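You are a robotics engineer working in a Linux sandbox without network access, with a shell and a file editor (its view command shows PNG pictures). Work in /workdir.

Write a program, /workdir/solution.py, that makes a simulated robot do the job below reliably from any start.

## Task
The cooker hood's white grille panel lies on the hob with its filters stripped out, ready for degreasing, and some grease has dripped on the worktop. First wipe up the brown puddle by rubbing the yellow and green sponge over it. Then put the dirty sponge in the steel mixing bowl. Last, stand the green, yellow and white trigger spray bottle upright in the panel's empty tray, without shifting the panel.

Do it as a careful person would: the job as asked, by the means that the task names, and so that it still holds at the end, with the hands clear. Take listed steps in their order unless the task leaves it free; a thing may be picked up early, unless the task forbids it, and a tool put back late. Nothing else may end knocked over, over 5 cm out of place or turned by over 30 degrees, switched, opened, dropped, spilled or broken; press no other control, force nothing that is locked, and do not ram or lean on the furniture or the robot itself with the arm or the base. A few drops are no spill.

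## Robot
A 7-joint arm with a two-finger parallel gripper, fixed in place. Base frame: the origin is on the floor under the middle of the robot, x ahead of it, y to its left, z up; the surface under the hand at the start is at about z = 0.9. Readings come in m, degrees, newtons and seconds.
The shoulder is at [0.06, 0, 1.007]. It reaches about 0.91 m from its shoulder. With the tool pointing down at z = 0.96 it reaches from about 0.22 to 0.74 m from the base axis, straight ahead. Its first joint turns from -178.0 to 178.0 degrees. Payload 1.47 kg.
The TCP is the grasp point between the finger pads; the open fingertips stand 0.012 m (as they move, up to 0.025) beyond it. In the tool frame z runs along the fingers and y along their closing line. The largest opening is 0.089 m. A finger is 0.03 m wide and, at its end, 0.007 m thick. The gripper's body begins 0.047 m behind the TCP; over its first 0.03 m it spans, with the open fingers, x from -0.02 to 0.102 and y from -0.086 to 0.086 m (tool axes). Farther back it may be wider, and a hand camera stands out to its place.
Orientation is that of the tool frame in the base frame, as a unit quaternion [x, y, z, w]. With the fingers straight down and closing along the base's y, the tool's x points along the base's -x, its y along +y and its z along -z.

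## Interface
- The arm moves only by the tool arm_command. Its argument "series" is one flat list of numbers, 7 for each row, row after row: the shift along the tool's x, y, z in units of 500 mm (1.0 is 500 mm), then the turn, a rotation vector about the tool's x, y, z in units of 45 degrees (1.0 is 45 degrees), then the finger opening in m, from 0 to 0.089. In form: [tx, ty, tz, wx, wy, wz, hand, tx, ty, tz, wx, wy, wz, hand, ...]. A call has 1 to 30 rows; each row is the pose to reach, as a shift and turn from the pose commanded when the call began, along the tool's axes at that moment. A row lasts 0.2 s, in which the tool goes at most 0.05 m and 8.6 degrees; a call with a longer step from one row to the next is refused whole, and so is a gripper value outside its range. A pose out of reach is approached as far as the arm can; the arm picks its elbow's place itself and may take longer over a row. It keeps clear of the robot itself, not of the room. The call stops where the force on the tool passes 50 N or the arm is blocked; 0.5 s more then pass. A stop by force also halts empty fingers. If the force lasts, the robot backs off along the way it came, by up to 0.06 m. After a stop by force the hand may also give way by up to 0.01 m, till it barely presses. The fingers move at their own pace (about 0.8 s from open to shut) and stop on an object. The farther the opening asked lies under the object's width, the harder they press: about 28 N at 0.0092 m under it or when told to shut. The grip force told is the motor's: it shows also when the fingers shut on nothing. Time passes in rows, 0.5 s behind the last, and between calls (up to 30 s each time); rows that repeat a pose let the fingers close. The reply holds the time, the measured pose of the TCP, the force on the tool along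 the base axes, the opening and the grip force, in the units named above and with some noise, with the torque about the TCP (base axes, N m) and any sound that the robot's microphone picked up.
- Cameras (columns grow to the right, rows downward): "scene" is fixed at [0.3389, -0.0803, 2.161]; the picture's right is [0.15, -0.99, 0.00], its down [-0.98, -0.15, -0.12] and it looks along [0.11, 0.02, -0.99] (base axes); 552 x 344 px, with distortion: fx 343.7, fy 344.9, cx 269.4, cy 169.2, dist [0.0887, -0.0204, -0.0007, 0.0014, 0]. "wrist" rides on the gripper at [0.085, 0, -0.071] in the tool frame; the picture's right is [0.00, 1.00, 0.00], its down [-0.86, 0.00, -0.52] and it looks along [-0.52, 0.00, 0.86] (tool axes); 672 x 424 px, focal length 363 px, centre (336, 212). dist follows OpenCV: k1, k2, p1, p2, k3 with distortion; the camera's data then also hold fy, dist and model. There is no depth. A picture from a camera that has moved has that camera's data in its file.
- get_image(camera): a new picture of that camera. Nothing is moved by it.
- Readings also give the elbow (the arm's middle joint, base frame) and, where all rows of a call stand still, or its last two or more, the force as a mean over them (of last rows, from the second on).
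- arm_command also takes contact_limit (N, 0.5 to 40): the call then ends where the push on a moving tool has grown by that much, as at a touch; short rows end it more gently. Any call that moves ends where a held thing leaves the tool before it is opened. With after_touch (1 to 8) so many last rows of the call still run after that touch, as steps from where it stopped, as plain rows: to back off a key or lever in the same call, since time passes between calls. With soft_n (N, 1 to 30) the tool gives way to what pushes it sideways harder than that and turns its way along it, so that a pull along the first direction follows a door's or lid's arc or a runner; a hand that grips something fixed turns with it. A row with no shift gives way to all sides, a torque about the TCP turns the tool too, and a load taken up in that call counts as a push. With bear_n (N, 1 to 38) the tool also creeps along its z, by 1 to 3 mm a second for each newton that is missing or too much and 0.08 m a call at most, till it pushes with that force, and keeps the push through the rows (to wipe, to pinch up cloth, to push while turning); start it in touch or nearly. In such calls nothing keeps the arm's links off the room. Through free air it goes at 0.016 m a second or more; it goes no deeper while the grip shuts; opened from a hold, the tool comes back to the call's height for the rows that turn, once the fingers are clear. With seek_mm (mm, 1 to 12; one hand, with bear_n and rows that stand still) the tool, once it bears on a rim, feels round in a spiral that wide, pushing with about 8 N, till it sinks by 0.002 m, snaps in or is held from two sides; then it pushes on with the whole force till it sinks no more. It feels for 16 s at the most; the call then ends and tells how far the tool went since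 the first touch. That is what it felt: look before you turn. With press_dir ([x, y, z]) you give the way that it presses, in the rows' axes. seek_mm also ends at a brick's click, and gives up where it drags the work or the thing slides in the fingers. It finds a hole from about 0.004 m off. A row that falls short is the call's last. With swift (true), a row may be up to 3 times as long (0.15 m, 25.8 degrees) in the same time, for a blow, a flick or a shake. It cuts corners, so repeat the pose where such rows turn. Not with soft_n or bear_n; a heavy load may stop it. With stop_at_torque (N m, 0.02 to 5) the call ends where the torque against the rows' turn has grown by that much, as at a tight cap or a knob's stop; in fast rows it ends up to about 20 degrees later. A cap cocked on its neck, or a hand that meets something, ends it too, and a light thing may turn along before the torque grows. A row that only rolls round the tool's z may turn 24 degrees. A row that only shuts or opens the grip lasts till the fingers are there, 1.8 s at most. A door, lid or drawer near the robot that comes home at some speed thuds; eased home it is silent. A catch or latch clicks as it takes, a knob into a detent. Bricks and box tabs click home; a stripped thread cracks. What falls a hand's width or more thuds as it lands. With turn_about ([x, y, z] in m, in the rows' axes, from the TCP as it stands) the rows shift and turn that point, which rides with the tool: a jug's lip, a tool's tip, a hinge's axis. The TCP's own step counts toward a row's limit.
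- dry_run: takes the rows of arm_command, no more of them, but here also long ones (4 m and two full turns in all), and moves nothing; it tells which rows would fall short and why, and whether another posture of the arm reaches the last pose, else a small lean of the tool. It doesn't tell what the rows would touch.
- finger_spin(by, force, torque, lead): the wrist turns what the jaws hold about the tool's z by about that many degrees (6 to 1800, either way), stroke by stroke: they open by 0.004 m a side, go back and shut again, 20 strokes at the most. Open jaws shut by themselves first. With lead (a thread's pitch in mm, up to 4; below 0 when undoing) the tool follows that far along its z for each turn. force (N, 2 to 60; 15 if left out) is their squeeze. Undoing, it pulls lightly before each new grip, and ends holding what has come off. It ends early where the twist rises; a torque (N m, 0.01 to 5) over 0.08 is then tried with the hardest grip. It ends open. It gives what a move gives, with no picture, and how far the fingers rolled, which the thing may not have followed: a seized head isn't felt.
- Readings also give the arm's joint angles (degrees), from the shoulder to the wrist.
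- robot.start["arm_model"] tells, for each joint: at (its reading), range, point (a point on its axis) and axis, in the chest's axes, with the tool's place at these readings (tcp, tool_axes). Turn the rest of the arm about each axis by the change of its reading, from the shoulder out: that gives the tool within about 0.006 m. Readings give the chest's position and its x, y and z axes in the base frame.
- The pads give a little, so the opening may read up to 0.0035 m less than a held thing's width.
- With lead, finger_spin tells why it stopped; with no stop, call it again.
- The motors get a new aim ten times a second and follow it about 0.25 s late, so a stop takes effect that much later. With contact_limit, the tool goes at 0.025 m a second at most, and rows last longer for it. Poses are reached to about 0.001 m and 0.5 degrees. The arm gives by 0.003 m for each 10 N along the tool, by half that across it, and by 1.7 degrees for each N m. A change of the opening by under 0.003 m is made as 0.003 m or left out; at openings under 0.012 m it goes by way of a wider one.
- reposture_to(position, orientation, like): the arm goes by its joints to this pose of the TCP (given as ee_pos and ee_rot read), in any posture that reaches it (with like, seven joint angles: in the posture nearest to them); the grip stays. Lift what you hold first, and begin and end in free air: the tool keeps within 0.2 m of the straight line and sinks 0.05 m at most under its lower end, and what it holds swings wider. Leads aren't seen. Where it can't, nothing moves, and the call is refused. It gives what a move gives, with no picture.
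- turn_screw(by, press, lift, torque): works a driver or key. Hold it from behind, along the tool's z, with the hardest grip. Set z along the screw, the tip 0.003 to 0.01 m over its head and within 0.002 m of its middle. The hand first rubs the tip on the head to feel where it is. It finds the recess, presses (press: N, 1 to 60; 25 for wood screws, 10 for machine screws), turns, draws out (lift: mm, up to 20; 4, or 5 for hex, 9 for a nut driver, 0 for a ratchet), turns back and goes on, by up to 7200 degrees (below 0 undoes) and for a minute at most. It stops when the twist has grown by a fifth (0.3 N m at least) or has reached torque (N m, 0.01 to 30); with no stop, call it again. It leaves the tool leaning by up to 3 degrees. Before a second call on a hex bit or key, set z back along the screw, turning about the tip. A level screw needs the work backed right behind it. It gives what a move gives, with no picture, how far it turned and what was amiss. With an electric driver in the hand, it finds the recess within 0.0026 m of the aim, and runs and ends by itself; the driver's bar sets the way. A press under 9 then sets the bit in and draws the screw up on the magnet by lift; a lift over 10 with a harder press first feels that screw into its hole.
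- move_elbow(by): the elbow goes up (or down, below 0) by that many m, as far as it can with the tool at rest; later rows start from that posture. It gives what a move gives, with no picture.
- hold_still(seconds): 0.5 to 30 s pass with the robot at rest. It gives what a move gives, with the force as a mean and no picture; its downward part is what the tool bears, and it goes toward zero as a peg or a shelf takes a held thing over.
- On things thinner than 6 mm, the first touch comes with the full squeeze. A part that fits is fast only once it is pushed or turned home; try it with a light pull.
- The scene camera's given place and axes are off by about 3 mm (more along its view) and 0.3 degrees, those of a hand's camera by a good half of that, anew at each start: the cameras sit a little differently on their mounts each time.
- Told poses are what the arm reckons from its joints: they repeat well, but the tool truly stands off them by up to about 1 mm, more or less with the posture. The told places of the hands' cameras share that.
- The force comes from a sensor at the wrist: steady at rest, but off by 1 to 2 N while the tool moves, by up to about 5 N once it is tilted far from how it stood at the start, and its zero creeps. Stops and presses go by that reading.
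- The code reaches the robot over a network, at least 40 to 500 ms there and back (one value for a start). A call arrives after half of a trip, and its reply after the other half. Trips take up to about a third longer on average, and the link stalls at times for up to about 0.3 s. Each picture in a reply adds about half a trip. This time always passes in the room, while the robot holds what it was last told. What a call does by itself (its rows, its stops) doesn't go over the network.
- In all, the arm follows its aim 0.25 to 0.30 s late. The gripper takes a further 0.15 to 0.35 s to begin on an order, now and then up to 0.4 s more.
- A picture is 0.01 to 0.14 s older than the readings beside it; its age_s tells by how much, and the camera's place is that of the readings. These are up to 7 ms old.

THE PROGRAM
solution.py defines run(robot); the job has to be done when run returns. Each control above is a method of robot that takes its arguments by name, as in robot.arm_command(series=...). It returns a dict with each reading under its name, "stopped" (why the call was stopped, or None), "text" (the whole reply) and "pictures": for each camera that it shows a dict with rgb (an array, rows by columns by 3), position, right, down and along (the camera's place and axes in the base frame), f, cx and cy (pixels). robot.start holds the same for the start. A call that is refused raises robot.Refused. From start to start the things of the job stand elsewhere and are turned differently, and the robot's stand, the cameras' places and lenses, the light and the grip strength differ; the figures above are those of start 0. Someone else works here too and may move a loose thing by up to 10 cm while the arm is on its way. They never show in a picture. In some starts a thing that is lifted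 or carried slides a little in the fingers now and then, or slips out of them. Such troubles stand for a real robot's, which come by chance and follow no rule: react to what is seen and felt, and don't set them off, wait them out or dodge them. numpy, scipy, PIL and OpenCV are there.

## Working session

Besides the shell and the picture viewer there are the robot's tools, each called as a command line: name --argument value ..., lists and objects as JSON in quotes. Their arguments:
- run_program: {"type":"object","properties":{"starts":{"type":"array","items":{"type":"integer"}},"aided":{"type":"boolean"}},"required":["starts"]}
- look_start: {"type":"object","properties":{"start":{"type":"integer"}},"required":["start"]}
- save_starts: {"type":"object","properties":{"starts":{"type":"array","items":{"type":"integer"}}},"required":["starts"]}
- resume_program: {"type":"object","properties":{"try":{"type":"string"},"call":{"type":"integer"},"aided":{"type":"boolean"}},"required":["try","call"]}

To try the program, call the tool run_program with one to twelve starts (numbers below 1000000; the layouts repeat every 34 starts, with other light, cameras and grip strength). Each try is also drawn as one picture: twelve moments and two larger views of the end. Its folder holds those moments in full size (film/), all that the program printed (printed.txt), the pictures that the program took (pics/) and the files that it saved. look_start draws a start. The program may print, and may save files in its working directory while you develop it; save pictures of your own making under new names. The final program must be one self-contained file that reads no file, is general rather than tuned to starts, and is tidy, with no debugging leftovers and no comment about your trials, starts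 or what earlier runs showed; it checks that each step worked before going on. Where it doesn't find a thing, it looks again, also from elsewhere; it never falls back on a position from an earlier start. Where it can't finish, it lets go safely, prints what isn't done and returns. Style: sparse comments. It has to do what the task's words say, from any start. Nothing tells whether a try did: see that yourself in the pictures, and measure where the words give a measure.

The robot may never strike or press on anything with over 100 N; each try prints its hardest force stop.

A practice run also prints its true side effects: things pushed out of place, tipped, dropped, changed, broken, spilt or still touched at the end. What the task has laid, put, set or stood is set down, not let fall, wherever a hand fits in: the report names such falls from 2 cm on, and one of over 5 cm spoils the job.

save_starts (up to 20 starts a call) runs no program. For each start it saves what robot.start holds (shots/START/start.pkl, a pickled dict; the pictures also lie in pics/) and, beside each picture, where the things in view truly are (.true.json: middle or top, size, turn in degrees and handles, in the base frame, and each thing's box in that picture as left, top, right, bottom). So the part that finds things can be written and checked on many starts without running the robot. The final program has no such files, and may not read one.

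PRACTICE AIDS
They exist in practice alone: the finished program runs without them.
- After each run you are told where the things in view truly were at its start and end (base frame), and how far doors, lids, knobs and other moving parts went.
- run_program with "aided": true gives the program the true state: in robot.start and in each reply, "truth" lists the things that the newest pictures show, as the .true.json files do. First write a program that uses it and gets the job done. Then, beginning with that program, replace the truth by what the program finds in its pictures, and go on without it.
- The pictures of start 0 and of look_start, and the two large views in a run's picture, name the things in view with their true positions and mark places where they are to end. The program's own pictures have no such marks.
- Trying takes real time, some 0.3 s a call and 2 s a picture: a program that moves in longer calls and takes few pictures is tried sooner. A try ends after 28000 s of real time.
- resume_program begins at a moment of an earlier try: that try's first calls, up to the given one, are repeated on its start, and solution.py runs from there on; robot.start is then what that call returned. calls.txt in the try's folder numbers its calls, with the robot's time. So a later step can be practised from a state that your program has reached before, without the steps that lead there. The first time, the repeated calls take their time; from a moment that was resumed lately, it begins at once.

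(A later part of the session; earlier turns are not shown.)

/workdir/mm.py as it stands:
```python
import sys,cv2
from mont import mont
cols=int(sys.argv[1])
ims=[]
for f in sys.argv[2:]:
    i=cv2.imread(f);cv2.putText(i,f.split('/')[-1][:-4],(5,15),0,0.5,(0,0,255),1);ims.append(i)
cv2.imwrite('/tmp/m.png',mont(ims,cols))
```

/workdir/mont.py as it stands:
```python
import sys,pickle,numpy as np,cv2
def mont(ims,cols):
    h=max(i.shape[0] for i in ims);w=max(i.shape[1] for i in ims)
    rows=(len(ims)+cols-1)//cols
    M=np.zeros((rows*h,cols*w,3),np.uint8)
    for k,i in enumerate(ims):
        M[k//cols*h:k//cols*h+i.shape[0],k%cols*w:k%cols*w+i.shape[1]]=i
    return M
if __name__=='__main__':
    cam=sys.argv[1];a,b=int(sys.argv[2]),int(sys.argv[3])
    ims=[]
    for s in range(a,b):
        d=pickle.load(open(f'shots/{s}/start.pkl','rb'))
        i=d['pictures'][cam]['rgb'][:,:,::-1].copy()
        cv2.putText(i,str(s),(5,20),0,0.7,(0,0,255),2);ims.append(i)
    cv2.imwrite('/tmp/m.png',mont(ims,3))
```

```bash
cd /workdir; sed -n 226,362p src/e_job.py
```

```text
        tried = []
        for _, pose in sorted(poses, key=lambda option: option[0]):
            if len(tried) == 4 or any(flat_distance(pose[0], other) < 0.1 for other in tried):
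                continue
            if arm.hand_gap([pose], self.room)[0] > 0.02 and arm.merit([pose], self.room) > 0.5:
                tried.append(pose[0])
                arm.go_to([pose], self.room)
                if not self.holds_sponge():
                    return None
                self.note_bowl(self.look("scene"))
                grease = find_grease(self.look("wrist"), self.puddle, self.room)
                if grease is not None:
                    return grease
        return self.puddle

    def rub_plan(self, grease):
        """Lanes over the grease, to and fro, at the turn of the hand that covers most of it."""
        arm, (length, width, height), plans = self.arm, self.sponge.size, []
        balls = np.vstack([hand_balls(arm.opening), arm.load])
        for azimuth in self.room.panel.yaw + np.radians(np.arange(0, 360, 15)):
            axes, rotation = turn(UP, azimuth), pointing_down(azimuth)
            local = grease @ axes
            low, high = local.min(0), local.max(0)
            inset = min(0.12 * width, (high[1] - low[1]) / 2)
            count = int(np.ceil((high[1] - low[1] - 2 * inset) / (0.36 * width))) + 1
            xs = np.arange(low[0] - 0.025, high[0] + 0.03, 0.005)
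            route, covered, travel = [], np.zeros(len(grease), bool), 0
            for y in np.linspace(low[1] + inset, high[1] - inset, count):
                poses = [(axes @ (x, y, TOP + height + 0.003), rotation) for x in xs]
                free = np.flatnonzero(self.room.gap(placed(balls, poses), ignore=("floor",)) > 0.014)
                if len(free) > 3 and np.ptp(free) < len(free):
                    route += [poses[free[-1]], poses[free[0]], poses[free[-1]]]
                    travel += len(free) / len(xs) / count
                    covered |= ((np.abs(local[:, 1] - y) < 0.35 * width) & (local[:, 0] > xs[free[0]] - 0.35 * length)
                                & (local[:, 0] < xs[free[-1]] + 0.35 * length))
            if route and arm.hand_gap(route, self.room, ignore=("floor",)).min() > 0.01:
                turning = 0.05 * angle_between(arm.pose[1], rotation) + 0.5 * max(0, self.twist(route[0]) - 1.6)
                plans.append((5 * covered.mean() + travel - turning, route))
        for _, route in sorted(plans, key=lambda plan: -plan[0]):
            if arm.merit([shifted(route[0], 0.03 * UP)] + route, self.room) > 0.3:
                return route
        raise Trouble("the puddle cannot be reached")

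    def push_bowl(self, goal):
        """Slides the bowl to a place with the end of the held sponge; tells whether it got there."""
        arm, room = self.arm, self.room
        for _ in range(4):
            way = goal - room.bowl
            if np.linalg.norm(way) < 0.012 or not self.holds_sponge():
                break
            back = -unit(way)
            touch = at_height(room.bowl + back * (0.109 + self.sponge.size[0] / 2), TOP + 0.08)
            rotation = pointing_down(np.arctan2(back[1], back[0]))
            start, end = (touch + 0.036 * back, rotation), (touch + way, rotation)
            route = [shifted(start, 0.09 * UP), start, end]
            if (arm.hand_gap(route, room, ignore=("bowl", "inside")).min() < 0.01
                    or room.bottle and flat_distance(goal, room.bottle.foot) < BOWL_R + 0.045):
                break
            if arm.go_to(route, room) and arm.follow(start, contact_limit=3):
                arm.follow(end, contact_limit=8)
            arm.follow(shifted(arm.pose, 0.025 * back), shifted(arm.pose, 0.025 * back + 0.09 * UP), step=0.02)
            self.note_bowl(self.look("scene"))
        return flat_distance(goal, room.bowl) < 0.025

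    def uncover(self, grease):
        """Where the bowl overhangs the grease, it is pushed along the worktop."""
        bowl, sideways = self.room.bowl, self.room.panel.axes[:, 1]
        away = sideways * np.sign((bowl - grease.mean(0)) @ sideways)
        places = bowl + np.arange(0, 0.15, 0.005)[:, None] * away
        gaps = np.linalg.norm(grease[:, None, :2] - places[:, :2], axis=2).min(0) - BOWL_R
        if gaps[0] < 0.016:
            self.bowl_place = bowl if self.bowl_place is None else self.bowl_place
            self.push_bowl(places[np.argmax(gaps > 0.04)])

    def rub(self, grease):
        """Tells whether the sponge went over all its lanes."""
        arm = self.arm
        self.uncover(grease)
        if not self.holds_sponge():
            return False
        route = self.rub_plan(grease)
        if not arm.go_to([shifted(route[0], 0.03 * UP)] + route, self.room) or not self.holds_sponge():
            return False
        arm.follow(shifted(route[0], -0.01 * UP), step=0.01, contact_limit=3)
        going = arm.pose[0][2] < route[0][0][2] + 0.028
        for first in range(1, len(route), 3):
            strokes = [raised(pose, arm.pose[0][2]) for pose in route[first:first + 3]]
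            going = going and self.holds_sponge() and arm.follow(*strokes, step=0.016, bear_n=5)
        arm.follow(shifted(arm.pose, 0.04 * UP))
        return going

    def wipe(self):
        rubs = 0
        for _ in range(10):
            if not self.holds_sponge():
                self.pick_sponge()
            grease = self.grease_left()
            if grease is None:
                continue
            if not len(grease) and self.wiped:
                return
            if rubs == 4:
                break
            if len(grease) and grease is not self.puddle:
                self.puddle = np.vstack([self.puddle, grease]) if self.wiped else grease
            rubs += self.rub(grease if len(grease) else self.puddle)
            self.wiped = self.wiped or rubs > 0
        raise Trouble("some grease is left")

    # ---- the bowl

    def bowl_route(self):
        arm, bowl, height, routes = self.arm, self.room.bowl, self.sponge.size[2], []
        for azimuth in self.bearing(bowl) + np.radians(np.arange(-100, 101, 20)):
            low = at_height(bowl - 0.018 * heading(azimuth), BOWL_FLOOR + height), pointing_down(azimuth)
            routes.append([raised(low, BOWL_RIM + height + 0.03), low])
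        routes.sort(key=lambda route: angle_between(arm.pose[1], route[0][1]) + 0.9 * self.twist(route[0]))
        for route in routes:
            if (arm.hand_gap(route, self.room, ignore=("bowl", "inside", "floor")).min() > 0.02
                    and arm.merit(route, self.room) > 0.3):
                return route
        raise Trouble("the bowl is out of reach")

    def sponge_is_in_bowl(self):
        for camera in ("wrist", "scene"):
            view = self.look(camera)
            self.note_bowl(view)
            grid = plane(self.room.bowl, BOWL_FLOOR + 0.03, 0.09, 0.003)
            inside = np.linalg.norm(grid[..., :2] - self.room.bowl[:2], axis=2) < 0.09
            if view.sample(view.scourer | view.foam, grid)[inside].sum() * 0.003 ** 2 > 0.0012:
                return True
        return False

    def put_sponge_in_bowl(self):
        arm = self.arm
        for _ in range(6):
            if not self.holds_sponge():
```

```bash
cd /workdir; cat src/c_model.py src/d_move.py src/z_debug.py
```

```text
# ---------------------------------------------------------------- models of the room and the arm

def box_distance(points, low, high):
    outside = np.maximum(np.asarray(low) - points, points - np.asarray(high))
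    return np.linalg.norm(np.maximum(outside, 0), axis=-1) + np.minimum(outside.max(-1), 0)


def post_distance(points, centre, radius, low, high):
    radial = np.linalg.norm(points[..., :2] - centre[:2], axis=-1)
    return box_distance(np.stack([radial, points[..., 2]], -1), (-1, low), (radius, high))


@dataclass
class Room:
    """What the arm has to keep clear of. The fittings are given in the frame of the panel as first seen."""
    panel: Panel
    tray: Panel             # the panel as last seen
    wall: float = None
    bowl: np.ndarray = None
    bottle: Bottle = None

    FITTINGS = (((-0.212, -0.317, 0), (0.3, 0.262, TOP + 0.011)),        # hob
                ((-0.175, -0.285, 0), (0.3, 0.25, TRAY - 0.005)),        # knobs and pan supports
                ((0.187, -0.28, 0), (0.4, 0.28, TOP + 0.16)),            # the panel's flap
                ((0.2, -2, 0), (2, 2, 3)),                               # back wall with its racks
                ((-0.15, -0.32, 1.58), (1, 0.32, 3)),                    # hood
                ((-0.05, -2, 1.42), (1, -0.3, 3)),                       # wall cupboards
                ((-0.05, 0.3, 1.42), (1, 2, 3)))

    def in_bowl(self, point):
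        return self.bowl is not None and flat_distance(point, self.bowl) < BOWL_R - 0.04

    def floor_at(self, point):
        x, y, _ = self.tray.local(point)
        if abs(x) < 0.188 and abs(y) < 0.27:
            return TRAY
        return BOWL_FLOOR + 0.003 if self.in_bowl(point) else TOP

    def distances(self, points):
        local = self.panel.local(points)
        inset = box_distance(self.tray.local(points)[..., :2], (-0.188, -0.27), (0.188, 0.27))
        section = np.stack([inset, local[..., 2]], -1)
        found = {"floor": np.minimum(box_distance(local, (-0.52, -2, 0), (2, 2, TOP)),
                                     box_distance(section, (-1, TRAY - 0.008), (0, TRAY))),
                 "rim": box_distance(section, (-0.004, TRAY - 0.008), (0.002, TRAY_RIM)),
                 "fittings": np.min([box_distance(local, *box) for box in self.FITTINGS], 0)}
        if self.wall is not None:
            door = box_distance(local, (-0.45, -2, 0), (2, self.wall, 3))
            handle = box_distance(local, (-0.43, -2, 1.05), (-0.29, self.wall + 0.052, 1.1))
            found["door"] = np.minimum(door, handle)
        if self.bowl is not None:
            offset = points - at_height(self.bowl, BOWL_RIM)
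            radial = np.hypot(np.linalg.norm(offset[..., :2], axis=-1), np.minimum(offset[..., 2], 0))
            section = np.stack([radial, np.maximum(offset[..., 2], 0)], -1)
            found["bowl"] = box_distance(section, (BOWL_R - 0.006, -1), (BOWL_R + 0.003, 0))
            found["inside"] = box_distance(section, (-1, -1), (BOWL_R, 0))
        if self.bottle is not None:
            offset = points - self.bottle.foot
            along = offset @ self.bottle.axis
            radial = np.linalg.norm(offset - along[..., None] * self.bottle.axis, axis=-1)
            flat = np.stack([radial, along], -1)
            found["bottle"] = box_distance(flat, (-1, 0), (BOTTLE_R, 0.168))
            found["head"] = np.minimum(box_distance(flat, (-1, 0.188), (0.036, 0.239)),
                                       box_distance(flat, (-1, 0.22), (0.047, 0.239)))
        return found

    def gap(self, balls, ignore=()):
        """The least distance of each set of balls (x, y, z, radius) from the things in the room."""
        found = self.distances(balls[..., :3])
        return np.min([d - balls[..., 3] for name, d in found.items() if name not in ignore], (0, -1))


def finger_tip(opening):
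    """How far the fingertips stand beyond the TCP."""
    return np.sqrt(0.055 ** 2 - (opening / 2 - 0.009) ** 2) - 0.03


def hand_balls(opening):
    """Fingers, linkage, body and camera as balls in the tool frame."""
    tip = finger_tip(opening)
    finger = [(0.011, 0.004, 0.004, 0.004), (0.011, 0.004, 0.018, 0.004), (0.009, 0.006, 0.034, 0.006),
              (0.007, 0.011, 0.046, 0.008), (0.005, 0.026, 0.061, 0.009), (0.004, 0.029, 0.078, 0.011)]
    balls = [(a * x, b * (opening / 2 + y), tip - back, r)
             for x, y, back, r in finger for a in (-1, 1) for b in (-1, 1)]
    balls += [(x, y, -0.054, 0.007) for x in (-0.013, 0.013) for y in (-0.04, -0.02, 0, 0.02, 0.04)]
    balls += [(0, y, -0.075, 0.027) for y in (-0.024, 0, 0.024)]
    balls += [(0, y, -0.1, 0.033) for y in (-0.018, 0, 0.018)]
    balls += [(0, -0.012, -0.13, 0.037), (0, 0.012, -0.13, 0.037), (0, 0, -0.165, 0.04), (0, 0, -0.2, 0.043)]
    balls += [(0.091, y, -0.081, 0.014) for y in (-0.004, 0.004)]
    balls += [(0.07, 0, -0.097, 0.009), (0.05, 0, -0.11, 0.009)]
    return np.array(balls)


def box_balls(size, radius=0.008):
    ticks = [np.linspace(radius - s / 2, s / 2 - radius, n) for s, n in zip(size, (4, 3, 2))]
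    return np.array([(*point, radius) for point in product(*ticks)])


def placed(balls, poses):
    """Balls of the tool frame in the base frame, one set for each pose."""
    return np.array([np.column_stack([balls[:, :3] @ rotation.T + position, balls[:, 3]])
                     for position, rotation in poses])


def between(start, end, step=0.03, angle=0.2):
    """Poses along a straight move, without its start."""
    spin = Rotation.from_matrix(end[1] @ start[1].T).as_rotvec()
    count = int(np.ceil(max(np.linalg.norm(end[0] - start[0]) / step, np.linalg.norm(spin) / angle) - 1e-6))
    return [(start[0] + (end[0] - start[0]) * k, turn(spin, k) @ start[1])
            for k in np.linspace(0, 1, count + 1)[1:]]


def along(route, step=0.03, angle=0.2):
    return [route[0]] + [pose for a, b in zip(route, route[1:]) for pose in between(a, b, step, angle)]


def tool_axes(azimuth, dip):
    """The fingers point along the azimuth and dip below level, with the camera on top."""
    return turn(UP, azimuth) @ turn((0, 1, 0), dip) @ [[0.0, 0, 1], [0, -1, 0], [1, 0, 0]]


def pointing_down(azimuth):
    """The fingers point down and the camera stands out toward the azimuth."""
    return tool_axes(azimuth, np.pi / 2)


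class Kinematics:
    """The arm's geometry, worked for many postures at once. Angles are in radians."""

    def __init__(self, start):
        model = start["arm_model"]
        chest, origin = np.array(start["chest axes"]), np.array(start["chest position"])
        self.at, self.limits = np.radians(model["at"]), np.radians(model["range"]).T
        self.points = np.array(model["point"]) @ chest + origin
        self.axes = np.array([unit(a) for a in model["axis"]]) @ chest
        self.tcp = np.array(start["ee_pos"])
        self.tool = Rotation.from_quat(start["ee_rot"]).as_matrix()
        self.cross = np.cross(np.eye(3), self.axes[:, None])
        self.shoulder = self.points[1]

    def forward(self, q):
        """Points and axes of the joints, and position and rotation of the tool."""
        rotation, shift = np.tile(np.eye(3), (len(q), 1, 1)), np.zeros((len(q), 3))
        points, axes = [], []
        for k, angle in enumerate((q - self.at).T[:, :, None, None]):
            points.append(rotation @ self.points[k] + shift)
            axes.append(rotation @ self.axes[k])
            cross = self.cross[k]
            rotation = rotation @ (np.eye(3) + np.sin(angle) * cross + (1 - np.cos(angle)) * (cross @ cross))
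            shift = points[k] - rotation @ self.points[k]
        return np.stack(points, 1), np.stack(axes, 1), rotation @ self.tcp + shift, rotation @ self.tool

    def solve(self, pose, q, rounds):
        """Moves each posture as little as it can to the pose; also tells which ones get there."""
        for _ in range(rounds + 1):
            points, axes, position, rotation = self.forward(q)
            spin = Rotation.from_matrix(pose[1] @ rotation.transpose(0, 2, 1)).as_rotvec()
            error = np.hstack([pose[0] - position, 0.3 * spin])
            reached = np.linalg.norm(error, axis=1) < 5e-4
            if reached.all():
                break
            slopes = np.concatenate([np.cross(axes, position[:, None] - points), 0.3 * axes], 2)
            normal = slopes.transpose(0, 2, 1) @ slopes + 1e-4 * np.eye(6)
            change = (slopes @ np.linalg.solve(normal, error[..., None]))[..., 0]
            change /= np.maximum(1, np.abs(change).max(1, keepdims=True) / 0.4)
            q = np.clip(q + change, *self.limits)
        return q, reached

    def postures(self, pose, current):
        """A spread of postures that reach the pose."""
        bearing = np.arctan2(pose[0][1], pose[0][0] - self.shoulder[0])
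        seeds = [current] + [(bearing - swing, 0.0, swing, 1.8, twist, bend, roll)
                             for swing in (-0.6, 0.6) for twist in (-2.2, -1.1, 0, 1.1, 2.2)
                             for bend in (0.3, 1.2) for roll in (-2, 0, 2)]
        q, reached = self.solve(pose, np.array(seeds), 25)
        return q[reached]

    def link_balls(self, q):
        points, axes, position, rotation = self.forward(q)
        elbow, wrist, back = points[:, 3], points[:, 5], -rotation[:, :, 2]
        balls = [(position + 0.24 * back, 0.047), (position + 0.285 * back, 0.047), (wrist, 0.052),
                 (wrist + 0.05 * axes[:, 5], 0.05), (wrist - 0.055 * axes[:, 5], 0.05), (elbow, 0.09)]
        balls += [(wrist - back * axes[:, 4] - aside * axes[:, 5], r) for back, aside, r in
                  ((0.06, 0.07, 0.042), (0.12, 0.05, 0.042), (0.17, 0.01, 0.055), (0.23, 0, 0.058), (0.29, 0, 0.06))]
        return np.stack([np.column_stack([centre, np.full(len(q), r)]) for centre, r in balls], 1)

    def ease(self, q):
        """From 0 to 1: how far a posture is from joint limits, an awkward elbow or a flipped wrist."""
        margin = np.minimum(q - self.limits[0], self.limits[1] - q).min(1)
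        rise = self.forward(q)[0][:, 3, 2] - self.shoulder[2]
        return np.clip(np.min([margin / 0.45, (q[:, 3] - 0.35) / 0.5, (2.85 - q[:, 3]) / 0.3, (q[:, 5] + 0.9) / 0.35,
                               (rise - 0.03) / 0.15, (2.2 - np.abs(q[:, 0])) / 0.6], 0), 0, 1)


# ---------------------------------------------------------------- moving

def shifted(pose, shift):
    return pose[0] + shift, pose[1]


def raised(pose, z):
    return at_height(pose[0], z), pose[1]


def backed(pose, distance):
    return shifted(pose, -distance * pose[1][:, 2])


def straight_ways(here, goal):
    """Routes from one pose to another: direct or over a height, bowed or not, rolling either way round."""
    top = max(here[0][2], goal[0][2])
    legs = [(here, goal)] + [(raised(here, top + lift), raised(goal, top + lift)) for lift in (0, 0.05, 0.1, 0.16)]
    spin = Rotation.from_matrix(goal[1] @ here[1].T).as_rotvec()
    rolls, bows = (0, np.pi) if np.linalg.norm(spin) > 1.5 else (0,), (0,)
    if flat_distance(here[0], goal[0]) > 0.2:
        legs.insert(0, [raised(pose, max(pose[0][2], BOWL_RIM + 0.06)) for pose in (here, goal)])
        bows = (0, 0.1, -0.08)
    for bow, (a, b), roll in product(bows, legs, rolls):
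        middle = (a[0] + b[0]) / 2
        middle = middle + bow * unit(at_height(middle, 0)), turn(spin, 0.5) @ here[1] @ turn(UP, roll)
        yield [here, a, middle, b, goal] if bow or roll else [here, a, b, goal]


class Arm:
    def __init__(self, robot):
        self.robot, self.state = robot, robot.start
        self.kinematics = Kinematics(robot.start)
        self.opening = OPEN
        self.load = np.zeros((0, 4))        # the held thing, as balls in the tool frame

    @property
    def pose(self):
        return np.array(self.state["ee_pos"]), Rotation.from_quat(self.state["ee_rot"]).as_matrix()

    @property
    def joints(self):
        return np.radians(self.state["joint angles"])

    def follow(self, *route, step=0.04, **options):
        """Moves along straight legs; tells whether the tool got through them unstopped."""
        poses = along([self.pose, *route], step, min(0.14, step * 4))[1:]
        for first in range(0, len(poses), 29):
            position, rotation = self.pose
            rows = [[*(rotation.T @ (p - position) / 0.5),
                     *(Rotation.from_matrix(rotation.T @ r).as_rotvec() / (np.pi / 4)), self.opening]
                    for p, r in poses[first:first + 29]]
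            if first + 29 >= len(poses) and not options:
                rows.append(rows[-1])
            self.state = self.robot.arm_command(series=[float(v) for row in rows for v in row], **options)
            if self.state["stopped"]:
                return False
        return flat_distance(self.pose[0], route[-1][0]) < 0.015

    def reposture(self, pose, like):
        self.state = self.robot.reposture_to(
            position=pose[0].tolist(), orientation=Rotation.from_matrix(pose[1]).as_quat().tolist(),
            like=np.degrees(like).tolist())
        return not self.state["stopped"]

    def grip(self, opening):
        self.opening = opening
        self.state = self.robot.arm_command(series=[0.0] * 6 + [float(opening)])

    def hand_gap(self, route, room, opening=None, ignore=()):
        balls = np.vstack([hand_balls(self.opening if opening is None else opening), self.load])
        return room.gap(placed(balls, along(route)), ignore)

    def trace(self, route, q, room):
        """Follows a route from each posture. Gives the end postures and a merit, 0 where it fails."""
        merit = np.ones(len(q))
        for pose in along(route, 0.05, 0.25):
            if not merit.any():
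                break
            q, reached = self.kinematics.solve(pose, q, 6)
            space = (room.gap(self.kinematics.link_balls(q)) - 0.005) / 0.035
            merit = np.maximum(np.min([merit, space, self.kinematics.ease(q), reached], 0), 0)
        return q, merit

    def merit(self, route, room):
        """How well the best posture follows the route."""
        q = self.kinematics.postures(route[0], self.joints)
        return self.trace(route, q, room)[1].max(initial=0)

    def sweep_is_clear(self, start, end, room, margin):
        count = int(np.abs(end - start).max() / 0.08) + 2
        q = start + (end - start) * np.linspace(0, 1, count)[:, None]
        _, _, position, rotation = self.kinematics.forward(q)
        hand = placed(np.vstack([hand_balls(self.opening), self.load]), zip(position, rotation))
        gaps = np.minimum(room.gap(hand), room.gap(self.kinematics.link_balls(q)))
        return gaps.min() >= min(margin, gaps[0], gaps[-1]) - 0.002

    def swings(self, route, room, wanted):
        """Free ways by the joints to the route's start: the poses to swing between, and the posture."""
        here, joints, goal = self.pose, self.joints, route[0]
        least = min(0.01, *self.hand_gap([here], room), *self.hand_gap([goal], room)) - 0.002
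        for lift, drop in sorted(product((0, 0.06, 0.14, 0.22), (0, 0.08, 0.16)), key=sum):
            start, end = shifted(here, lift * UP), shifted(goal, drop * UP)
            first, passable = self.trace([here, start], joints[None], room)
            if (lift and passable[0] <= 0) or any(self.hand_gap(leg, room).min() < least
                                                  for leg in ([here, start], [end, goal])):
                continue
            q = self.kinematics.postures(end, first[0])
            merit, elbow = self.trace([end] + route, q, room)[1], self.kinematics.forward(q)[0][:, 3, 2]
            tried = []
            for k in np.argsort(0.1 * np.abs(q - first).max(1) - merit - elbow):
                if merit[k] >= wanted and all(np.abs(q[k] - other).max() > 0.4 for other in tried):
                    tried.append(q[k])
                    if self.sweep_is_clear(first[0], q[k], room, 0.05):
                        yield start, end, q[k]

    def straight_way(self, route, room, wanted):
        """A free way to the route's start that leaves the arm with more than the wanted merit."""
        here, goal = self.pose, route[0]
        least = min(0.025, *self.hand_gap([here], room), *self.hand_gap([goal], room)) - 0.002
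        for way in straight_ways(here, goal):
            if self.hand_gap(way, room).min() >= least:
                q, passable = self.trace(way, self.joints[None], room)
                if passable[0] > 0 and self.trace(route, q, room)[1][0] > wanted:
                    return way[1:]
        return None

    def go_to(self, route, room):
        """Brings the tool to the start of a route, in a posture that can follow the rest of it."""
        best = self.merit(route, room)
        if best <= 0:
            raise Trouble("a pose is out of reach")
        way = self.straight_way(route, room, 0.6 * best)
        if not way:
            for start, end, posture in islice(self.swings(route, room, 0.5 * best), 8):
                if abs(self.pose[0][2] - start[0][2]) > 0.01 and not self.follow(start):
                    return False
                with suppress(self.robot.Refused):
                    return self.reposture(end, posture) and (end[0][2] == route[0][0][2] or self.follow(route[0]))
            way = self.straight_way(route, room, 0.25 * best)
        if not way:
            raise Trouble("there is no free way to a pose")
        return self.follow(*way)


import time as _time, traceback as _tb
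_run = run
class _Spy:
    def __init__(s, r):
        s.r = r; s.start = r.start; s.Refused = r.Refused; s.t = _time.process_time(); s.n = 0
    def __getattr__(s, name):
        f = getattr(s.r, name)
        def g(**kw):
            dt = _time.process_time() - s.t; s.n += 1
            who = '>'.join(x.name for x in _tb.extract_stack()[:-1] if x.name not in ('run', '_run', '<module>', 'follow', 'look'))[-70:]
            try: l = f(**kw)
            except s.Refused as e:
                s.log.append(f'{s.n} REFUSED {name} {e} ' + str({k: np.round(v, 3).tolist() for k, v in kw.items() if k != 'series'})); raise
            o = {k: v for k, v in kw.items() if k not in ('series', 'position', 'orientation', 'like', 'press_dir')}
            if 'like' in kw and np.abs(np.array(kw['like']) - l['joint angles']).max() > 15: o['OTHER POSTURE'] = np.round(kw['like']).tolist()
            if 'ee_pos' in l:
                x = {k: v for k, v in l.items() if k not in s.start and k not in ('truth', 'pictures', 'mean force') and 'allow' not in k and 'stopped' not in k}
                s.log.append(f"{s.n} t{l['time_s']} c{dt:.1f} {name[:5]} {who.split('>')[-1]} n{len(kw.get('series', [])) // 7} {o or ''} p{np.round(l['ee_pos'], 3).tolist()} F{l['contact_force']} M{l['moment']} w{l['gripper_width']} g{l['gripper_force']} q{np.round(l['joint angles']).astype(int).tolist()} {(l['stopped'] or '')[:110]} {x or ''}".replace(', ', ','))
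            else: s.log.append(f"{s.n} c{dt:.1f} img {kw.get('camera')} {who.split('>')[-1]}")
            s.t = _time.process_time()
            return l
        return g
def _wrap(name):
    f = globals()[name]
    def g(*a, **k):
        r = f(*a, **k)
        with np.printoptions(precision=3, suppress=True):
            _Spy.log.append(f'      {name} -> ' + (f'{len(r)} pts' if isinstance(r, np.ndarray) and r.ndim == 2 else str(r).replace('array', '').replace('np.float64', '').replace('np.float32', '')))
        return r
    globals()[name] = g
for _n in [k for k in list(globals()) if k.startswith('find_')]: _wrap(_n)
def _ti(s, m):
    Exception.__init__(s, m); _Spy.log.append('TROUBLE ' + m + ' ' + '>'.join(x.name for x in _tb.extract_stack()[-5:-1]))
Trouble.__init__ = _ti
def run(robot):
    _Spy.log = []
    try: _run(_Spy(robot))
    except Exception:
        _Spy.log.append(_tb.format_exc()); print('EXC', _tb.format_exc()[-200:])
    open('log.txt', 'w').write('\n'.join(_Spy.log) + '\n')
```

```bash
cd /workdir; ls runs/025_start5 runs/025_start0/pics | head -80; cut -c1-170 runs/025_start5/log.txt | head -120
```

```text
runs/025_start0/pics:
000_scene.json
000_scene.png
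000_wrist.json
000_wrist.png
001_scene.json
001_scene.png
002_scene.json
002_scene.png
004_wrist.json
004_wrist.png
013_scene.json
013_scene.png
014_wrist.json
014_wrist.png
029_scene.json
029_scene.png
030_wrist.json
030_wrist.png
031_scene.json
031_scene.png
037_scene.json
037_scene.png
038_scene.json
038_scene.png
040_wrist.json
040_wrist.png
041_scene.json
041_scene.png
043_wrist.json
043_wrist.png
044_scene.json
044_scene.png
046_wrist.json
046_wrist.png
049_wrist.json
049_wrist.png
051_wrist.json
051_wrist.png
054_wrist.json
054_wrist.png
055_scene.json
055_scene.png
056_scene.json
056_scene.png
058_wrist.json
058_wrist.png
059_scene.json
059_scene.png
061_wrist.json
061_wrist.png
062_scene.json
062_scene.png
064_wrist.json
064_wrist.png
065_scene.json
065_scene.png
067_wrist.json
067_wrist.png
070_wrist.json
070_wrist.png
072_wrist.json
072_wrist.png
073_scene.json
073_scene.png
074_scene.json
074_scene.png
076_wrist.json
076_wrist.png
077_scene.json
077_scene.png
079_wrist.json
079_wrist.png
080_scene.json
080_scene.png
082_wrist.json
082_wrist.png
083_scene.json
083_scene.png
085_wrist.json
      find_panel -> Panel(centre=([0.817, 0.003, 0.947]), yaw=(-0.0018222409435700512))
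      find_bowl -> [ 0.456 -0.272  0.9  ]
      find_bowl -> [ 0.45  -0.278  0.9  ]
      find_wall -> -0.6240000000000002
      find_bottle -> None
      find_puddle -> 552 pts
      find_puddle -> 645 pts
1 c0.4 img scene picture
      find_bowl -> [ 0.456 -0.272  0.9  ]
2 c0.1 img scene picture
      find_sponge -> Sponge(centre=([0.37 , 0.4  , 0.915]), yaw=(2.9375483295129854), size=([0.09 , 0.06 , 0.031]), fit=(0.9073090635925116))
3 t7.4 c0.2 arm_c go_to n25  p[0.37,0.399,1.007] F[-0.1,-0.3,-0.1] M[0.02,-0.01,0.0] w0.0861 g0.1 q[9,8,46,104,-6,71,68]  
4 c0.0 img wrist picture
      find_sponge -> Sponge(centre=([0.366, 0.388, 0.915]), yaw=(2.9403969559874), size=([0.09 , 0.06 , 0.031]), fit=(0.9066920565480067))
5 t9.3 c0.2 arm_c go_to n2  p[0.366,0.388,1.007] F[-0.1,0.0,0.0] M[0.0,-0.01,0.01] w0.0861 g0.0 q[7,5,46,106,-4,70,66]  
6 t10.8 c0.0 arm_c take_sponge n3  p[0.365,0.387,0.962] F[0.1,0.2,0.1] M[-0.03,0.01,0.0] w0.0861 g0.0 q[8,7,46,112,-5,63,68]  
7 t12.8 c0.0 arm_c take_sponge n1 {'contact_limit': 4} p[0.367,0.387,0.932] F[0.2,0.0,0.0] M[0.0,0.03,0.0] w0.0861 g0.1 q[9,9,45,115,-8,59,68]  
8 t14.6 c0.0 arm_c grip n1  p[0.367,0.388,0.935] F[-0.1,-0.2,4.4] M[0.0,0.05,0.0] w0.0428 g8.6 q[9,9,45,115,-7,59,68]  
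9 t15.9 c0.0 arm_c take_sponge n2  p[0.365,0.387,0.959] F[0.1,-0.1,-0.2] M[0.01,0.02,0.0] w0.042 g7.4 q[8,7,45,112,-6,63,68]  
10 t19.0 c0.1 arm_c go_to n11  p[0.525,0.254,1.089] F[0.0,0.1,-0.3] M[-0.01,0.0,0.0] w0.042 g7.4 q[-4,14,39,83,-8,86,50]  
11 c0.0 img scene picture
      find_bowl -> [ 0.456 -0.272  0.9  ]
12 c0.1 img wrist picture
      find_grease -> 1705 pts
13 t24.0 c1.0 arm_c go_to n11  p[0.534,0.043,0.964] F[0.1,-0.1,0.0] M[0.0,0.02,0.0] w0.042 g7.2 q[-20,2,25,116,-1,63,21]  
14 t26.3 c0.0 arm_c rub n4 {'contact_limit': 3} p[0.535,0.043,0.939] F[0.0,0.0,1.3] M[0.0,0.04,0.0] w0.0424 g7.6 q[-19,3,25,118,-2,59,22] stopped in row 4: the force on t
15 t31.5 c0.0 arm_c rub n22 {'bear_n': 5} p[0.539,0.061,0.934] F[-0.6,-2.0,4.3] M[-0.04,0.05,0.01] w0.0424 g8.9 q[-17,5,25,117,-3,58,24]  
16 t36.7 c0.0 arm_c rub n22 {'bear_n': 5} p[0.54,0.082,0.933] F[-0.5,-2.4,5.0] M[-0.05,0.02,0.0] w0.0424 g8.6 q[-14,6,24,117,-2,58,27]  
17 t41.6 c0.0 arm_c rub n20 {'bear_n': 5} p[0.542,0.105,0.933] F[-0.5,-2.4,4.9] M[-0.04,0.0,0.01] w0.0424 g8.9 q[-11,7,24,115,-4,59,30]  
18 t46.4 c0.0 arm_c rub n20 {'bear_n': 5} p[0.541,0.126,0.933] F[-0.7,-2.1,4.4] M[-0.05,0.0,0.0] w0.0424 g8.3 q[-9,8,24,114,-4,59,32]  
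19 t50.8 c0.0 arm_c rub n18 {'bear_n': 5} p[0.54,0.128,0.933] F[-2.1,0.9,4.6] M[0.01,0.04,0.0] w0.0424 g9.2 q[-8,8,24,114,-3,59,32]  
20 t52.1 c0.0 arm_c rub n2  p[0.541,0.127,0.971] F[0.0,0.0,-0.5] M[-0.01,-0.01,0.0] w0.042 g7.5 q[-8,6,23,110,-2,64,32]  
21 t55.0 c0.1 arm_c go_to n10  p[0.445,-0.055,1.09] F[0.1,-0.1,-0.4] M[0.01,0.02,0.0] w0.042 g7.1 q[-17,-17,7,114,2,83,5]  
22 c0.0 img scene picture
      find_bowl -> [ 0.456 -0.272  0.9  ]
23 c0.1 img wrist picture
      find_grease -> 0 pts
24 c0.0 img scene picture
      find_bowl -> [ 0.456 -0.272  0.9  ]
25 t58.8 c0.1 arm_c go_to n7  p[0.442,-0.262,1.086] F[0.1,-0.1,-0.1] M[0.01,0.02,-0.01] w0.042 g7.9 q[-28,-3,-7,101,0,82,0]  
26 t60.2 c0.0 arm_c go_to n1  p[0.442,-0.262,1.086] F[0.0,-0.1,-0.2] M[0.01,0.01,0.0] w0.0659 g0.0 q[-28,-3,-7,100,0,83,0]  {'heard': 'thud'}
27 t61.6 c0.0 arm_c go_to n1  p[0.442,-0.262,1.086] F[0.0,0.0,-0.2] M[0.01,0.01,0.0] w0.0393 g0.0 q[-28,-3,-7,100,0,83,0]  
28 t63.7 c0.0 arm_c grip n1  p[0.442,-0.262,1.086] F[0.0,-0.1,-0.2] M[0.01,0.01,0.0] w0.0888 g0.0 q[-28,-3,-7,100,0,83,0]  
29 c0.0 img scene picture
      find_bowl -> [ 0.465 -0.277  0.9  ]
30 c0.1 img scene picture
      find_sponge -> None
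31 t68.1 c0.1 arm_c go_to n13  p[0.307,0.176,1.213] F[1.5,0.4,0.9] M[-0.11,0.21,0.04] w0.0888 g0.1 q[4,-71,12,144,33,61,-27]  
32 c0.0 img wrist picture
      find_sponge -> None
33 c0.0 img scene picture
      find_sponge -> None
34 t71.4 c0.1 arm_c go_to n7  p[0.229,-0.019,1.286] F[1.2,1.1,-0.2] M[-0.13,0.1,-0.14] w0.0888 g0.0 q[-19,-80,0,130,10,81,-10]  
35 c0.0 img wrist picture
      find_sponge -> None
36 c0.1 img scene picture
      find_sponge -> None
37 t75.9 c0.1 arm_c go_to n13  p[0.534,-0.331,1.213] F[0.7,1.5,-0.9] M[-0.23,-0.02,-0.18] w0.0888 g0.1 q[-32,-12,-3,113,-2,30,1]  
38 c0.0 img wrist picture
      find_sponge -> Sponge(centre=([ 0.445, -0.261,  0.925]), yaw=(2.511390773035585), size=([0.09 , 0.06 , 0.031]), fit=(0.8046254919443269))
39 t79.0 c0.2 arm_c go_to n8  p[0.446,-0.261,1.073] F[0.0,0.0,0.0] M[0.01,-0.01,0.0] w0.0857 g0.0 q[-31,-3,-3,103,0,80,2]  
40 c0.0 img wrist picture
      find_sponge -> None
41 t81.6 c0.1 arm_c go_to n6  p[0.37,-0.208,1.144] F[0.3,0.8,-0.6] M[-0.14,0.0,-0.07] w0.0857 g0.1 q[-33,-45,-1,138,-2,54,1]  
42 c0.0 img wrist picture
      find_sponge -> None
43 t84.0 c0.1 arm_c go_to n5  p[0.354,-0.253,1.144] F[0.7,0.6,0.1] M[-0.1,0.1,-0.07] w0.0857 g0.0 q[-18,-41,-24,131,3,60,-36]  
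44 c0.0 img wrist picture
      find_sponge -> None
45 c0.0 img scene picture
      find_bowl -> [ 0.456 -0.272  0.9  ]
46 c0.1 img scene picture
      find_sponge -> None
47 t88.0 c0.1 arm_c go_to n6  p[0.261,-0.137,1.242] F[0.9,1.5,-0.9] M[-0.23,0.01,-0.2] w0.0857 g0.0 q[-26,-76,-2,141,-8,66,7]  
48 c0.0 img wrist picture
      find_sponge -> Sponge(centre=([ 0.428, -0.25 ,  0.925]), yaw=(2.476991439116219), size=([0.09 , 0.06 , 0.031]), fit=(0.6825962908505476))
49 t90.4 c0.1 arm_c go_to n5  p[0.352,-0.198,1.144] F[0.2,0.9,-0.5] M[-0.15,0.01,-0.07] w0.0857 g0.0 q[-24,-49,-6,140,-8,58,7]  
50 c0.0 img wrist picture
      find_sponge -> None
51 t92.7 c0.1 arm_c go_to n5  p[0.337,-0.24,1.145] F[0.6,0.8,0.0] M[-0.12,0.08,-0.08] w0.0857 g0.0 q[-10,-48,-28,133,-6,62,-28]  
52 c0.0 img wrist picture
      find_sponge -> None
53 c0.0 img scene picture
      find_bowl -> [ 0.457 -0.273  0.9  ]
54 c0.1 img scene picture
      find_sponge -> None
55 t96.3 c0.1 arm_c go_to n6  p[0.244,-0.125,1.24] F[0.7,1.4,-0.9] M[-0.22,-0.01,-0.17] w0.0857 g0.1 q[-27,-80,-1,142,-6,69,6]  
56 c0.0 img wrist picture
      find_sponge -> Sponge(centre=([ 0.435, -0.253,  0.925]), yaw=(2.4492344054524766), size=([0.09 , 0.06 , 0.031]), fit=(0.6655665564726165))
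57 t99.5 c0.1 arm_c go_to n9  p[0.435,-0.253,1.072] F[-0.2,0.0,-0.1] M[0.0,-0.03,0.0] w0.0857 g0.0 q[-24,-5,-10,105,-1,80,6]  
58 c0.0 img wrist picture
      find_sponge -> Sponge(centre=([ 0.444, -0.263,  0.925]), yaw=(2.575998681013258), size=([0.09 , 0.06 , 0.031]), fit=(0.798895150895659))
59 t101.4 c0.1 arm_c go_to n2  p[0.444,-0.262,1.072] F[-0.3,0.2,-0.2] M[-0.03,-0.04,0.01] w0.0857 g0.0 q[-24,-3,-10,103,0,80,-2]  
60 t103.0 c0.0 arm_c take_sponge n4  p[0.444,-0.263,0.972] F[-0.3,0.0,0.0] M[0.0,-0.04,0.0] w0.0857 g0.2 q[-24,-1,-10,117,0,64,-2]  
61 t105.0 c0.0 arm_c take_sponge n1 {'contact_limit': 4} p[0.444,-0.263,0.942] F[-0.3,-0.1,0.0] M[0.01,-0.04,0.0] w0.0857 g0.1 q[-24,1,-10,120,0,59,-2]  
62 t107.3 c0.0 arm_c grip n1  p[0.444,-0.263,0.943] F[-0.3,0.1,2.3] M[-0.03,-0.04,0.0] w0.0424 g8.5 q[-24,0,-10,121,0,59,-2]  
63 t108.7 c0.0 arm_c take_sponge n2  p[0.445,-0.263,0.971] F[-0.2,-0.2,-0.3] M[0.03,-0.03,0.0] w0.042 g7.3 q[-24,-1,-11,117,0,64,-2]  
64 t110.3 c0.0 arm_c take_sponge n4  p[0.444,-0.262,1.072] F[-0.2,-0.1,-0.4] M[0.02,-0.03,0.0] w0.042 g7.0 q[-23,-3,-10,103,-1,80,-2]  
65 c0.0 img scene picture
      find_bowl -> [ 0.459 -0.273  0.9  ]
66 t112.1 c0.1 arm_c go_to n2  p[0.444,-0.263,1.085] F[-0.2,-0.1,-0.2] M[0.01,-0.03,0.0] w0.042 g8.1 q[-24,-2,-11,100,0,83,0]  
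67 c0.0 img scene picture
      find_bowl -> [ 0.457 -0.272  0.9  ]
68 t119.5 c0.0 arm_c put_sponge_in_bowl n4 {'contact_limit': 2.5} p[0.445,-0.263,0.946] F[-0.3,-0.1,1.2] M[0.0,-0.03,0.0] w0.042 g7.9 q[-23,1,-11,120,0,59,0] stopped in r
69 t121.1 c0.0 arm_c grip n1  p[0.445,-0.263,0.946] F[-0.1,-0.2,-0.2] M[0.02,-0.02,0.0] w0.0752 g0.0 q[-23,0,-11,120,0,59,0]  
70 t123.3 c0.0 arm_c put_sponge_in_bowl n7  p[0.444,-0.262,1.175] F[-0.2,0.0,-0.1] M[0.0,-0.02,0.0] w0.0752 g0.0 q[-23,1,-12,81,0,98,0]  
71 c0.0 img wrist picture
      find_bowl -> [ 0.456 -0.28   0.9  ]
72 c0.0 img scene picture
      find_panel -> Panel(centre=([0.816, 0.003, 0.947]), yaw=(0.00012556893444463924))
73 c0.1 img scene picture
      find_bowl -> [ 0.458 -0.271  0.9  ]
74 c0.0 img scene picture
      find_bottle -> None
75 t127.8 c0.0 arm_c go_to n8  p[0.534,-0.33,1.214] F[0.5,1.2,-1.1] M[-0.22,-0.04,-0.14] w0.0752 g0.0 q[-23,-12,-11,113,-4,30,3]  
76 c0.0 img wrist picture
      find_bottle -> Bottle(foot=([ 0.597, -0.479,  0.9  ]), axis=([0., 0., 1.]), fit=(0.7772446845592158))
77 t134.4 c0.9 arm_c go_to n22  p[0.421,-0.443,1.126] F[1.1,1.4,-0.5] M[-0.15,0.04,-0.2] w0.0888 g0.0 q[-34,-7,-27,118,62,43,92]  
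78 c0.0 img wrist picture
      find_bottle -> Bottle(foot=([ 0.594, -0.477,  0.9  ]), axis=([0., 0., 1.]), fit=(0.945234371888859))
```

```bash
cd /workdir; python3 mm.py 3 runs/025_start5/pics/040_wrist.png runs/025_start5/pics/042_wrist.png runs/025_start5/pics/058_wrist.png runs/025_start0/pics/049_wrist.png runs/025_start0/pics/051_wrist.png runs/025_start6/pics/$(ls runs/025_start6/pics | grep wrist.png | sed -n 8p); grep -n "thud\|TROUBLE" runs/025_start0/log.txt runs/025_start6/log.txt | cut -c1-220
```

```text
runs/025_start0/log.txt:41:26 t55.2 c0.0 arm_c go_to n1  p[0.368,-0.304,1.089] F[0.1,0.1,-0.1] M[-0.02,0.02,0.0] w0.0655 g0.1 q[17,-16,-53,106,-13,84,-50]  {'heard': 'thud'}
runs/025_start0/log.txt:172:TROUBLE the sponge lies where the hand cannot take it run>put_sponge_in_bowl>pick_sponge>drag_sponge
runs/025_start0/log.txt:302:TROUBLE the sponge lies where the hand cannot take it run>put_sponge_in_bowl>pick_sponge>drag_sponge
runs/025_start6/log.txt:107:TROUBLE the sponge was not found _dropping>run>put_sponge_in_bowl>pick_sponge
runs/025_start6/log.txt:172:TROUBLE the sponge was not found _dropping>run>put_sponge_in_bowl>pick_sponge[ WARN:0@0.008] global loadsave.cpp:275 findDecoder imread_('runs/025_start5/pics/040_wrist.png'): can't open/read file: check file path/integrity
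[ WARN:0@0.008] global loadsave.cpp:275 findDecoder imread_('runs/025_start5/pics/042_wrist.png'): can't open/read file: check file path/integrity
[ WARN:0@0.008] global loadsave.cpp:275 findDecoder imread_('runs/025_start5/pics/058_wrist.png'): can't open/read file: check file path/integrity
Traceback (most recent call last):
  File "/workdir/mm.py", line 7, in <module>
    cv2.imwrite('/tmp/m.png',mont(ims,cols))
                             ~~~~^^^^^^^^^^
  File "/workdir/mont.py", line 3, in mont
    h=max(i.shape[0] for i in ims);w=max(i.shape[1] for i in ims)
  File "/workdir/mont.py", line 3, in <genexpr>
    h=max(i.shape[0] for i in ims);w=max(i.shape[1] for i in ims)
          ^^^^^^^
AttributeError: 'NoneType' object has no attribute 'shape'
```

View /tmp/m.png

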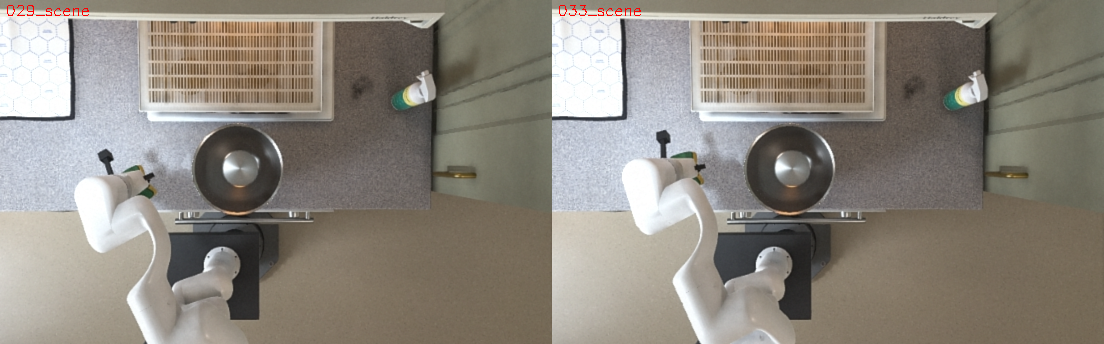

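```bash
cd /workdir; ls runs/025_start5/pics | grep wrist.png | tr '\n' ' '; echo; ls runs/025_start6/pics | grep wrist.png | tr '\n' ' '; echo; grep -n "find_sponge" runs/025_start0/log.txt | head -20 | cut -c1-170;  python3 mm.py 3 runs/025_start5/pics/039_wrist.png runs/025_start5/pics/041_wrist.png runs/025_start5/pics/057_wrist.png runs/025_start0/pics/049_wrist.png runs/025_start0/pics/051_wrist.png runs/025_start6/pics/$(ls runs/025_start6/pics | grep wrist.png | sed -n 8p)
```

```text
000_wrist.png 005_wrist.png 015_wrist.png 031_wrist.png 041_wrist.png 044_wrist.png 047_wrist.png 050_wrist.png 052_wrist.png 054_wrist.png 059_wrist.png 062_wrist.png 064_wrist.png 068_wrist.png 071_wrist.png 086_wrist.png 091_wrist.png 094_wrist.png 096_wrist.png 100_wrist.png 103_wrist.png 107_wrist.png 111_wrist.png 119_wrist.png 
000_wrist.png 005_wrist.png 014_wrist.png 031_wrist.png 041_wrist.png 044_wrist.png 047_wrist.png 049_wrist.png 053_wrist.png 057_wrist.png 060_wrist.png 063_wrist.png 066_wrist.png 069_wrist.png 072_wrist.png 075_wrist.png 081_wrist.png 084_wrist.png 087_wrist.png 089_wrist.png 093_wrist.png 097_wrist.png 100_wrist.png 103_wrist.png 106_wrist.png 109_wrist.png 112_wrist.png 115_wrist.png 121_wrist.png 124_wrist.png 127_wrist.png 131_wrist.png 135_wrist.png 143_wrist.png 
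11:      find_sponge -> Sponge(centre=([0.336, 0.297, 0.915]), yaw=(1.5300318105901263), size=([0.09 , 0.06 , 0.031]), fit=(0.897984313561711))
14:      find_sponge -> Sponge(centre=([0.337, 0.279, 0.915]), yaw=(1.5258047152052387), size=([0.09 , 0.06 , 0.031]), fit=(0.8993539763466538))
47:      find_sponge -> None
50:      find_sponge -> None
52:      find_sponge -> None
55:      find_sponge -> None
57:      find_sponge -> None
60:      find_sponge -> Sponge(centre=([ 0.376, -0.298,  0.94 ]), yaw=(3.7461913793708814), size=([0.09 , 0.031, 0.06 ]), fit=(0.6991178963078548))
63:      find_sponge -> None
66:      find_sponge -> None
69:      find_sponge -> None
73:      find_sponge -> None
76:      find_sponge -> None
78:      find_sponge -> None
81:      find_sponge -> None
83:      find_sponge -> None
86:      find_sponge -> None
88:      find_sponge -> Sponge(centre=([ 0.375, -0.27 ,  0.955]), yaw=(0.17239322657755893), size=([0.06 , 0.031, 0.09 ]), fit=(0.6157358700852225))
91:      find_sponge -> None
94:      find_sponge -> None[ WARN:0@0.007] global loadsave.cpp:275 findDecoder imread_('runs/025_start5/pics/039_wrist.png'): can't open/read file: check file path/integrity
[ WARN:0@0.014] global loadsave.cpp:275 findDecoder imread_('runs/025_start5/pics/057_wrist.png'): can't open/read file: check file path/integrity
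Traceback (most recent call last):
  File "/workdir/mm.py", line 7, in <module>
    cv2.imwrite('/tmp/m.png',mont(ims,cols))
                             ~~~~^^^^^^^^^^
  File "/workdir/mont.py", line 3, in mont
    h=max(i.shape[0] for i in ims);w=max(i.shape[1] for i in ims)
  File "/workdir/mont.py", line 3, in <genexpr>
    h=max(i.shape[0] for i in ims);w=max(i.shape[1] for i in ims)
          ^^^^^^^
AttributeError: 'NoneType' object has no attribute 'shape'
```

View /tmp/m.png

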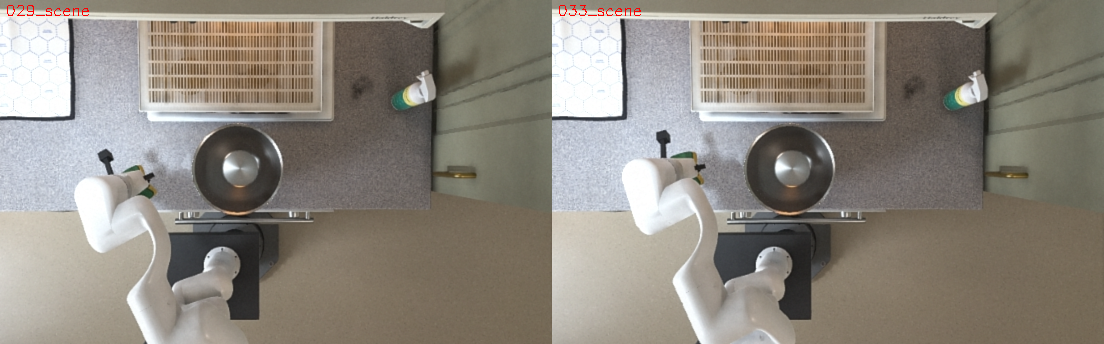

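```bash
cd /workdir; python3 mm.py 3 runs/025_start5/pics/050_wrist.png runs/025_start5/pics/052_wrist.png runs/025_start5/pics/071_wrist.png runs/025_start0/pics/049_wrist.png runs/025_start0/pics/051_wrist.png runs/025_start6/pics/049_wrist.png && echo ok
```

```text
ok
```

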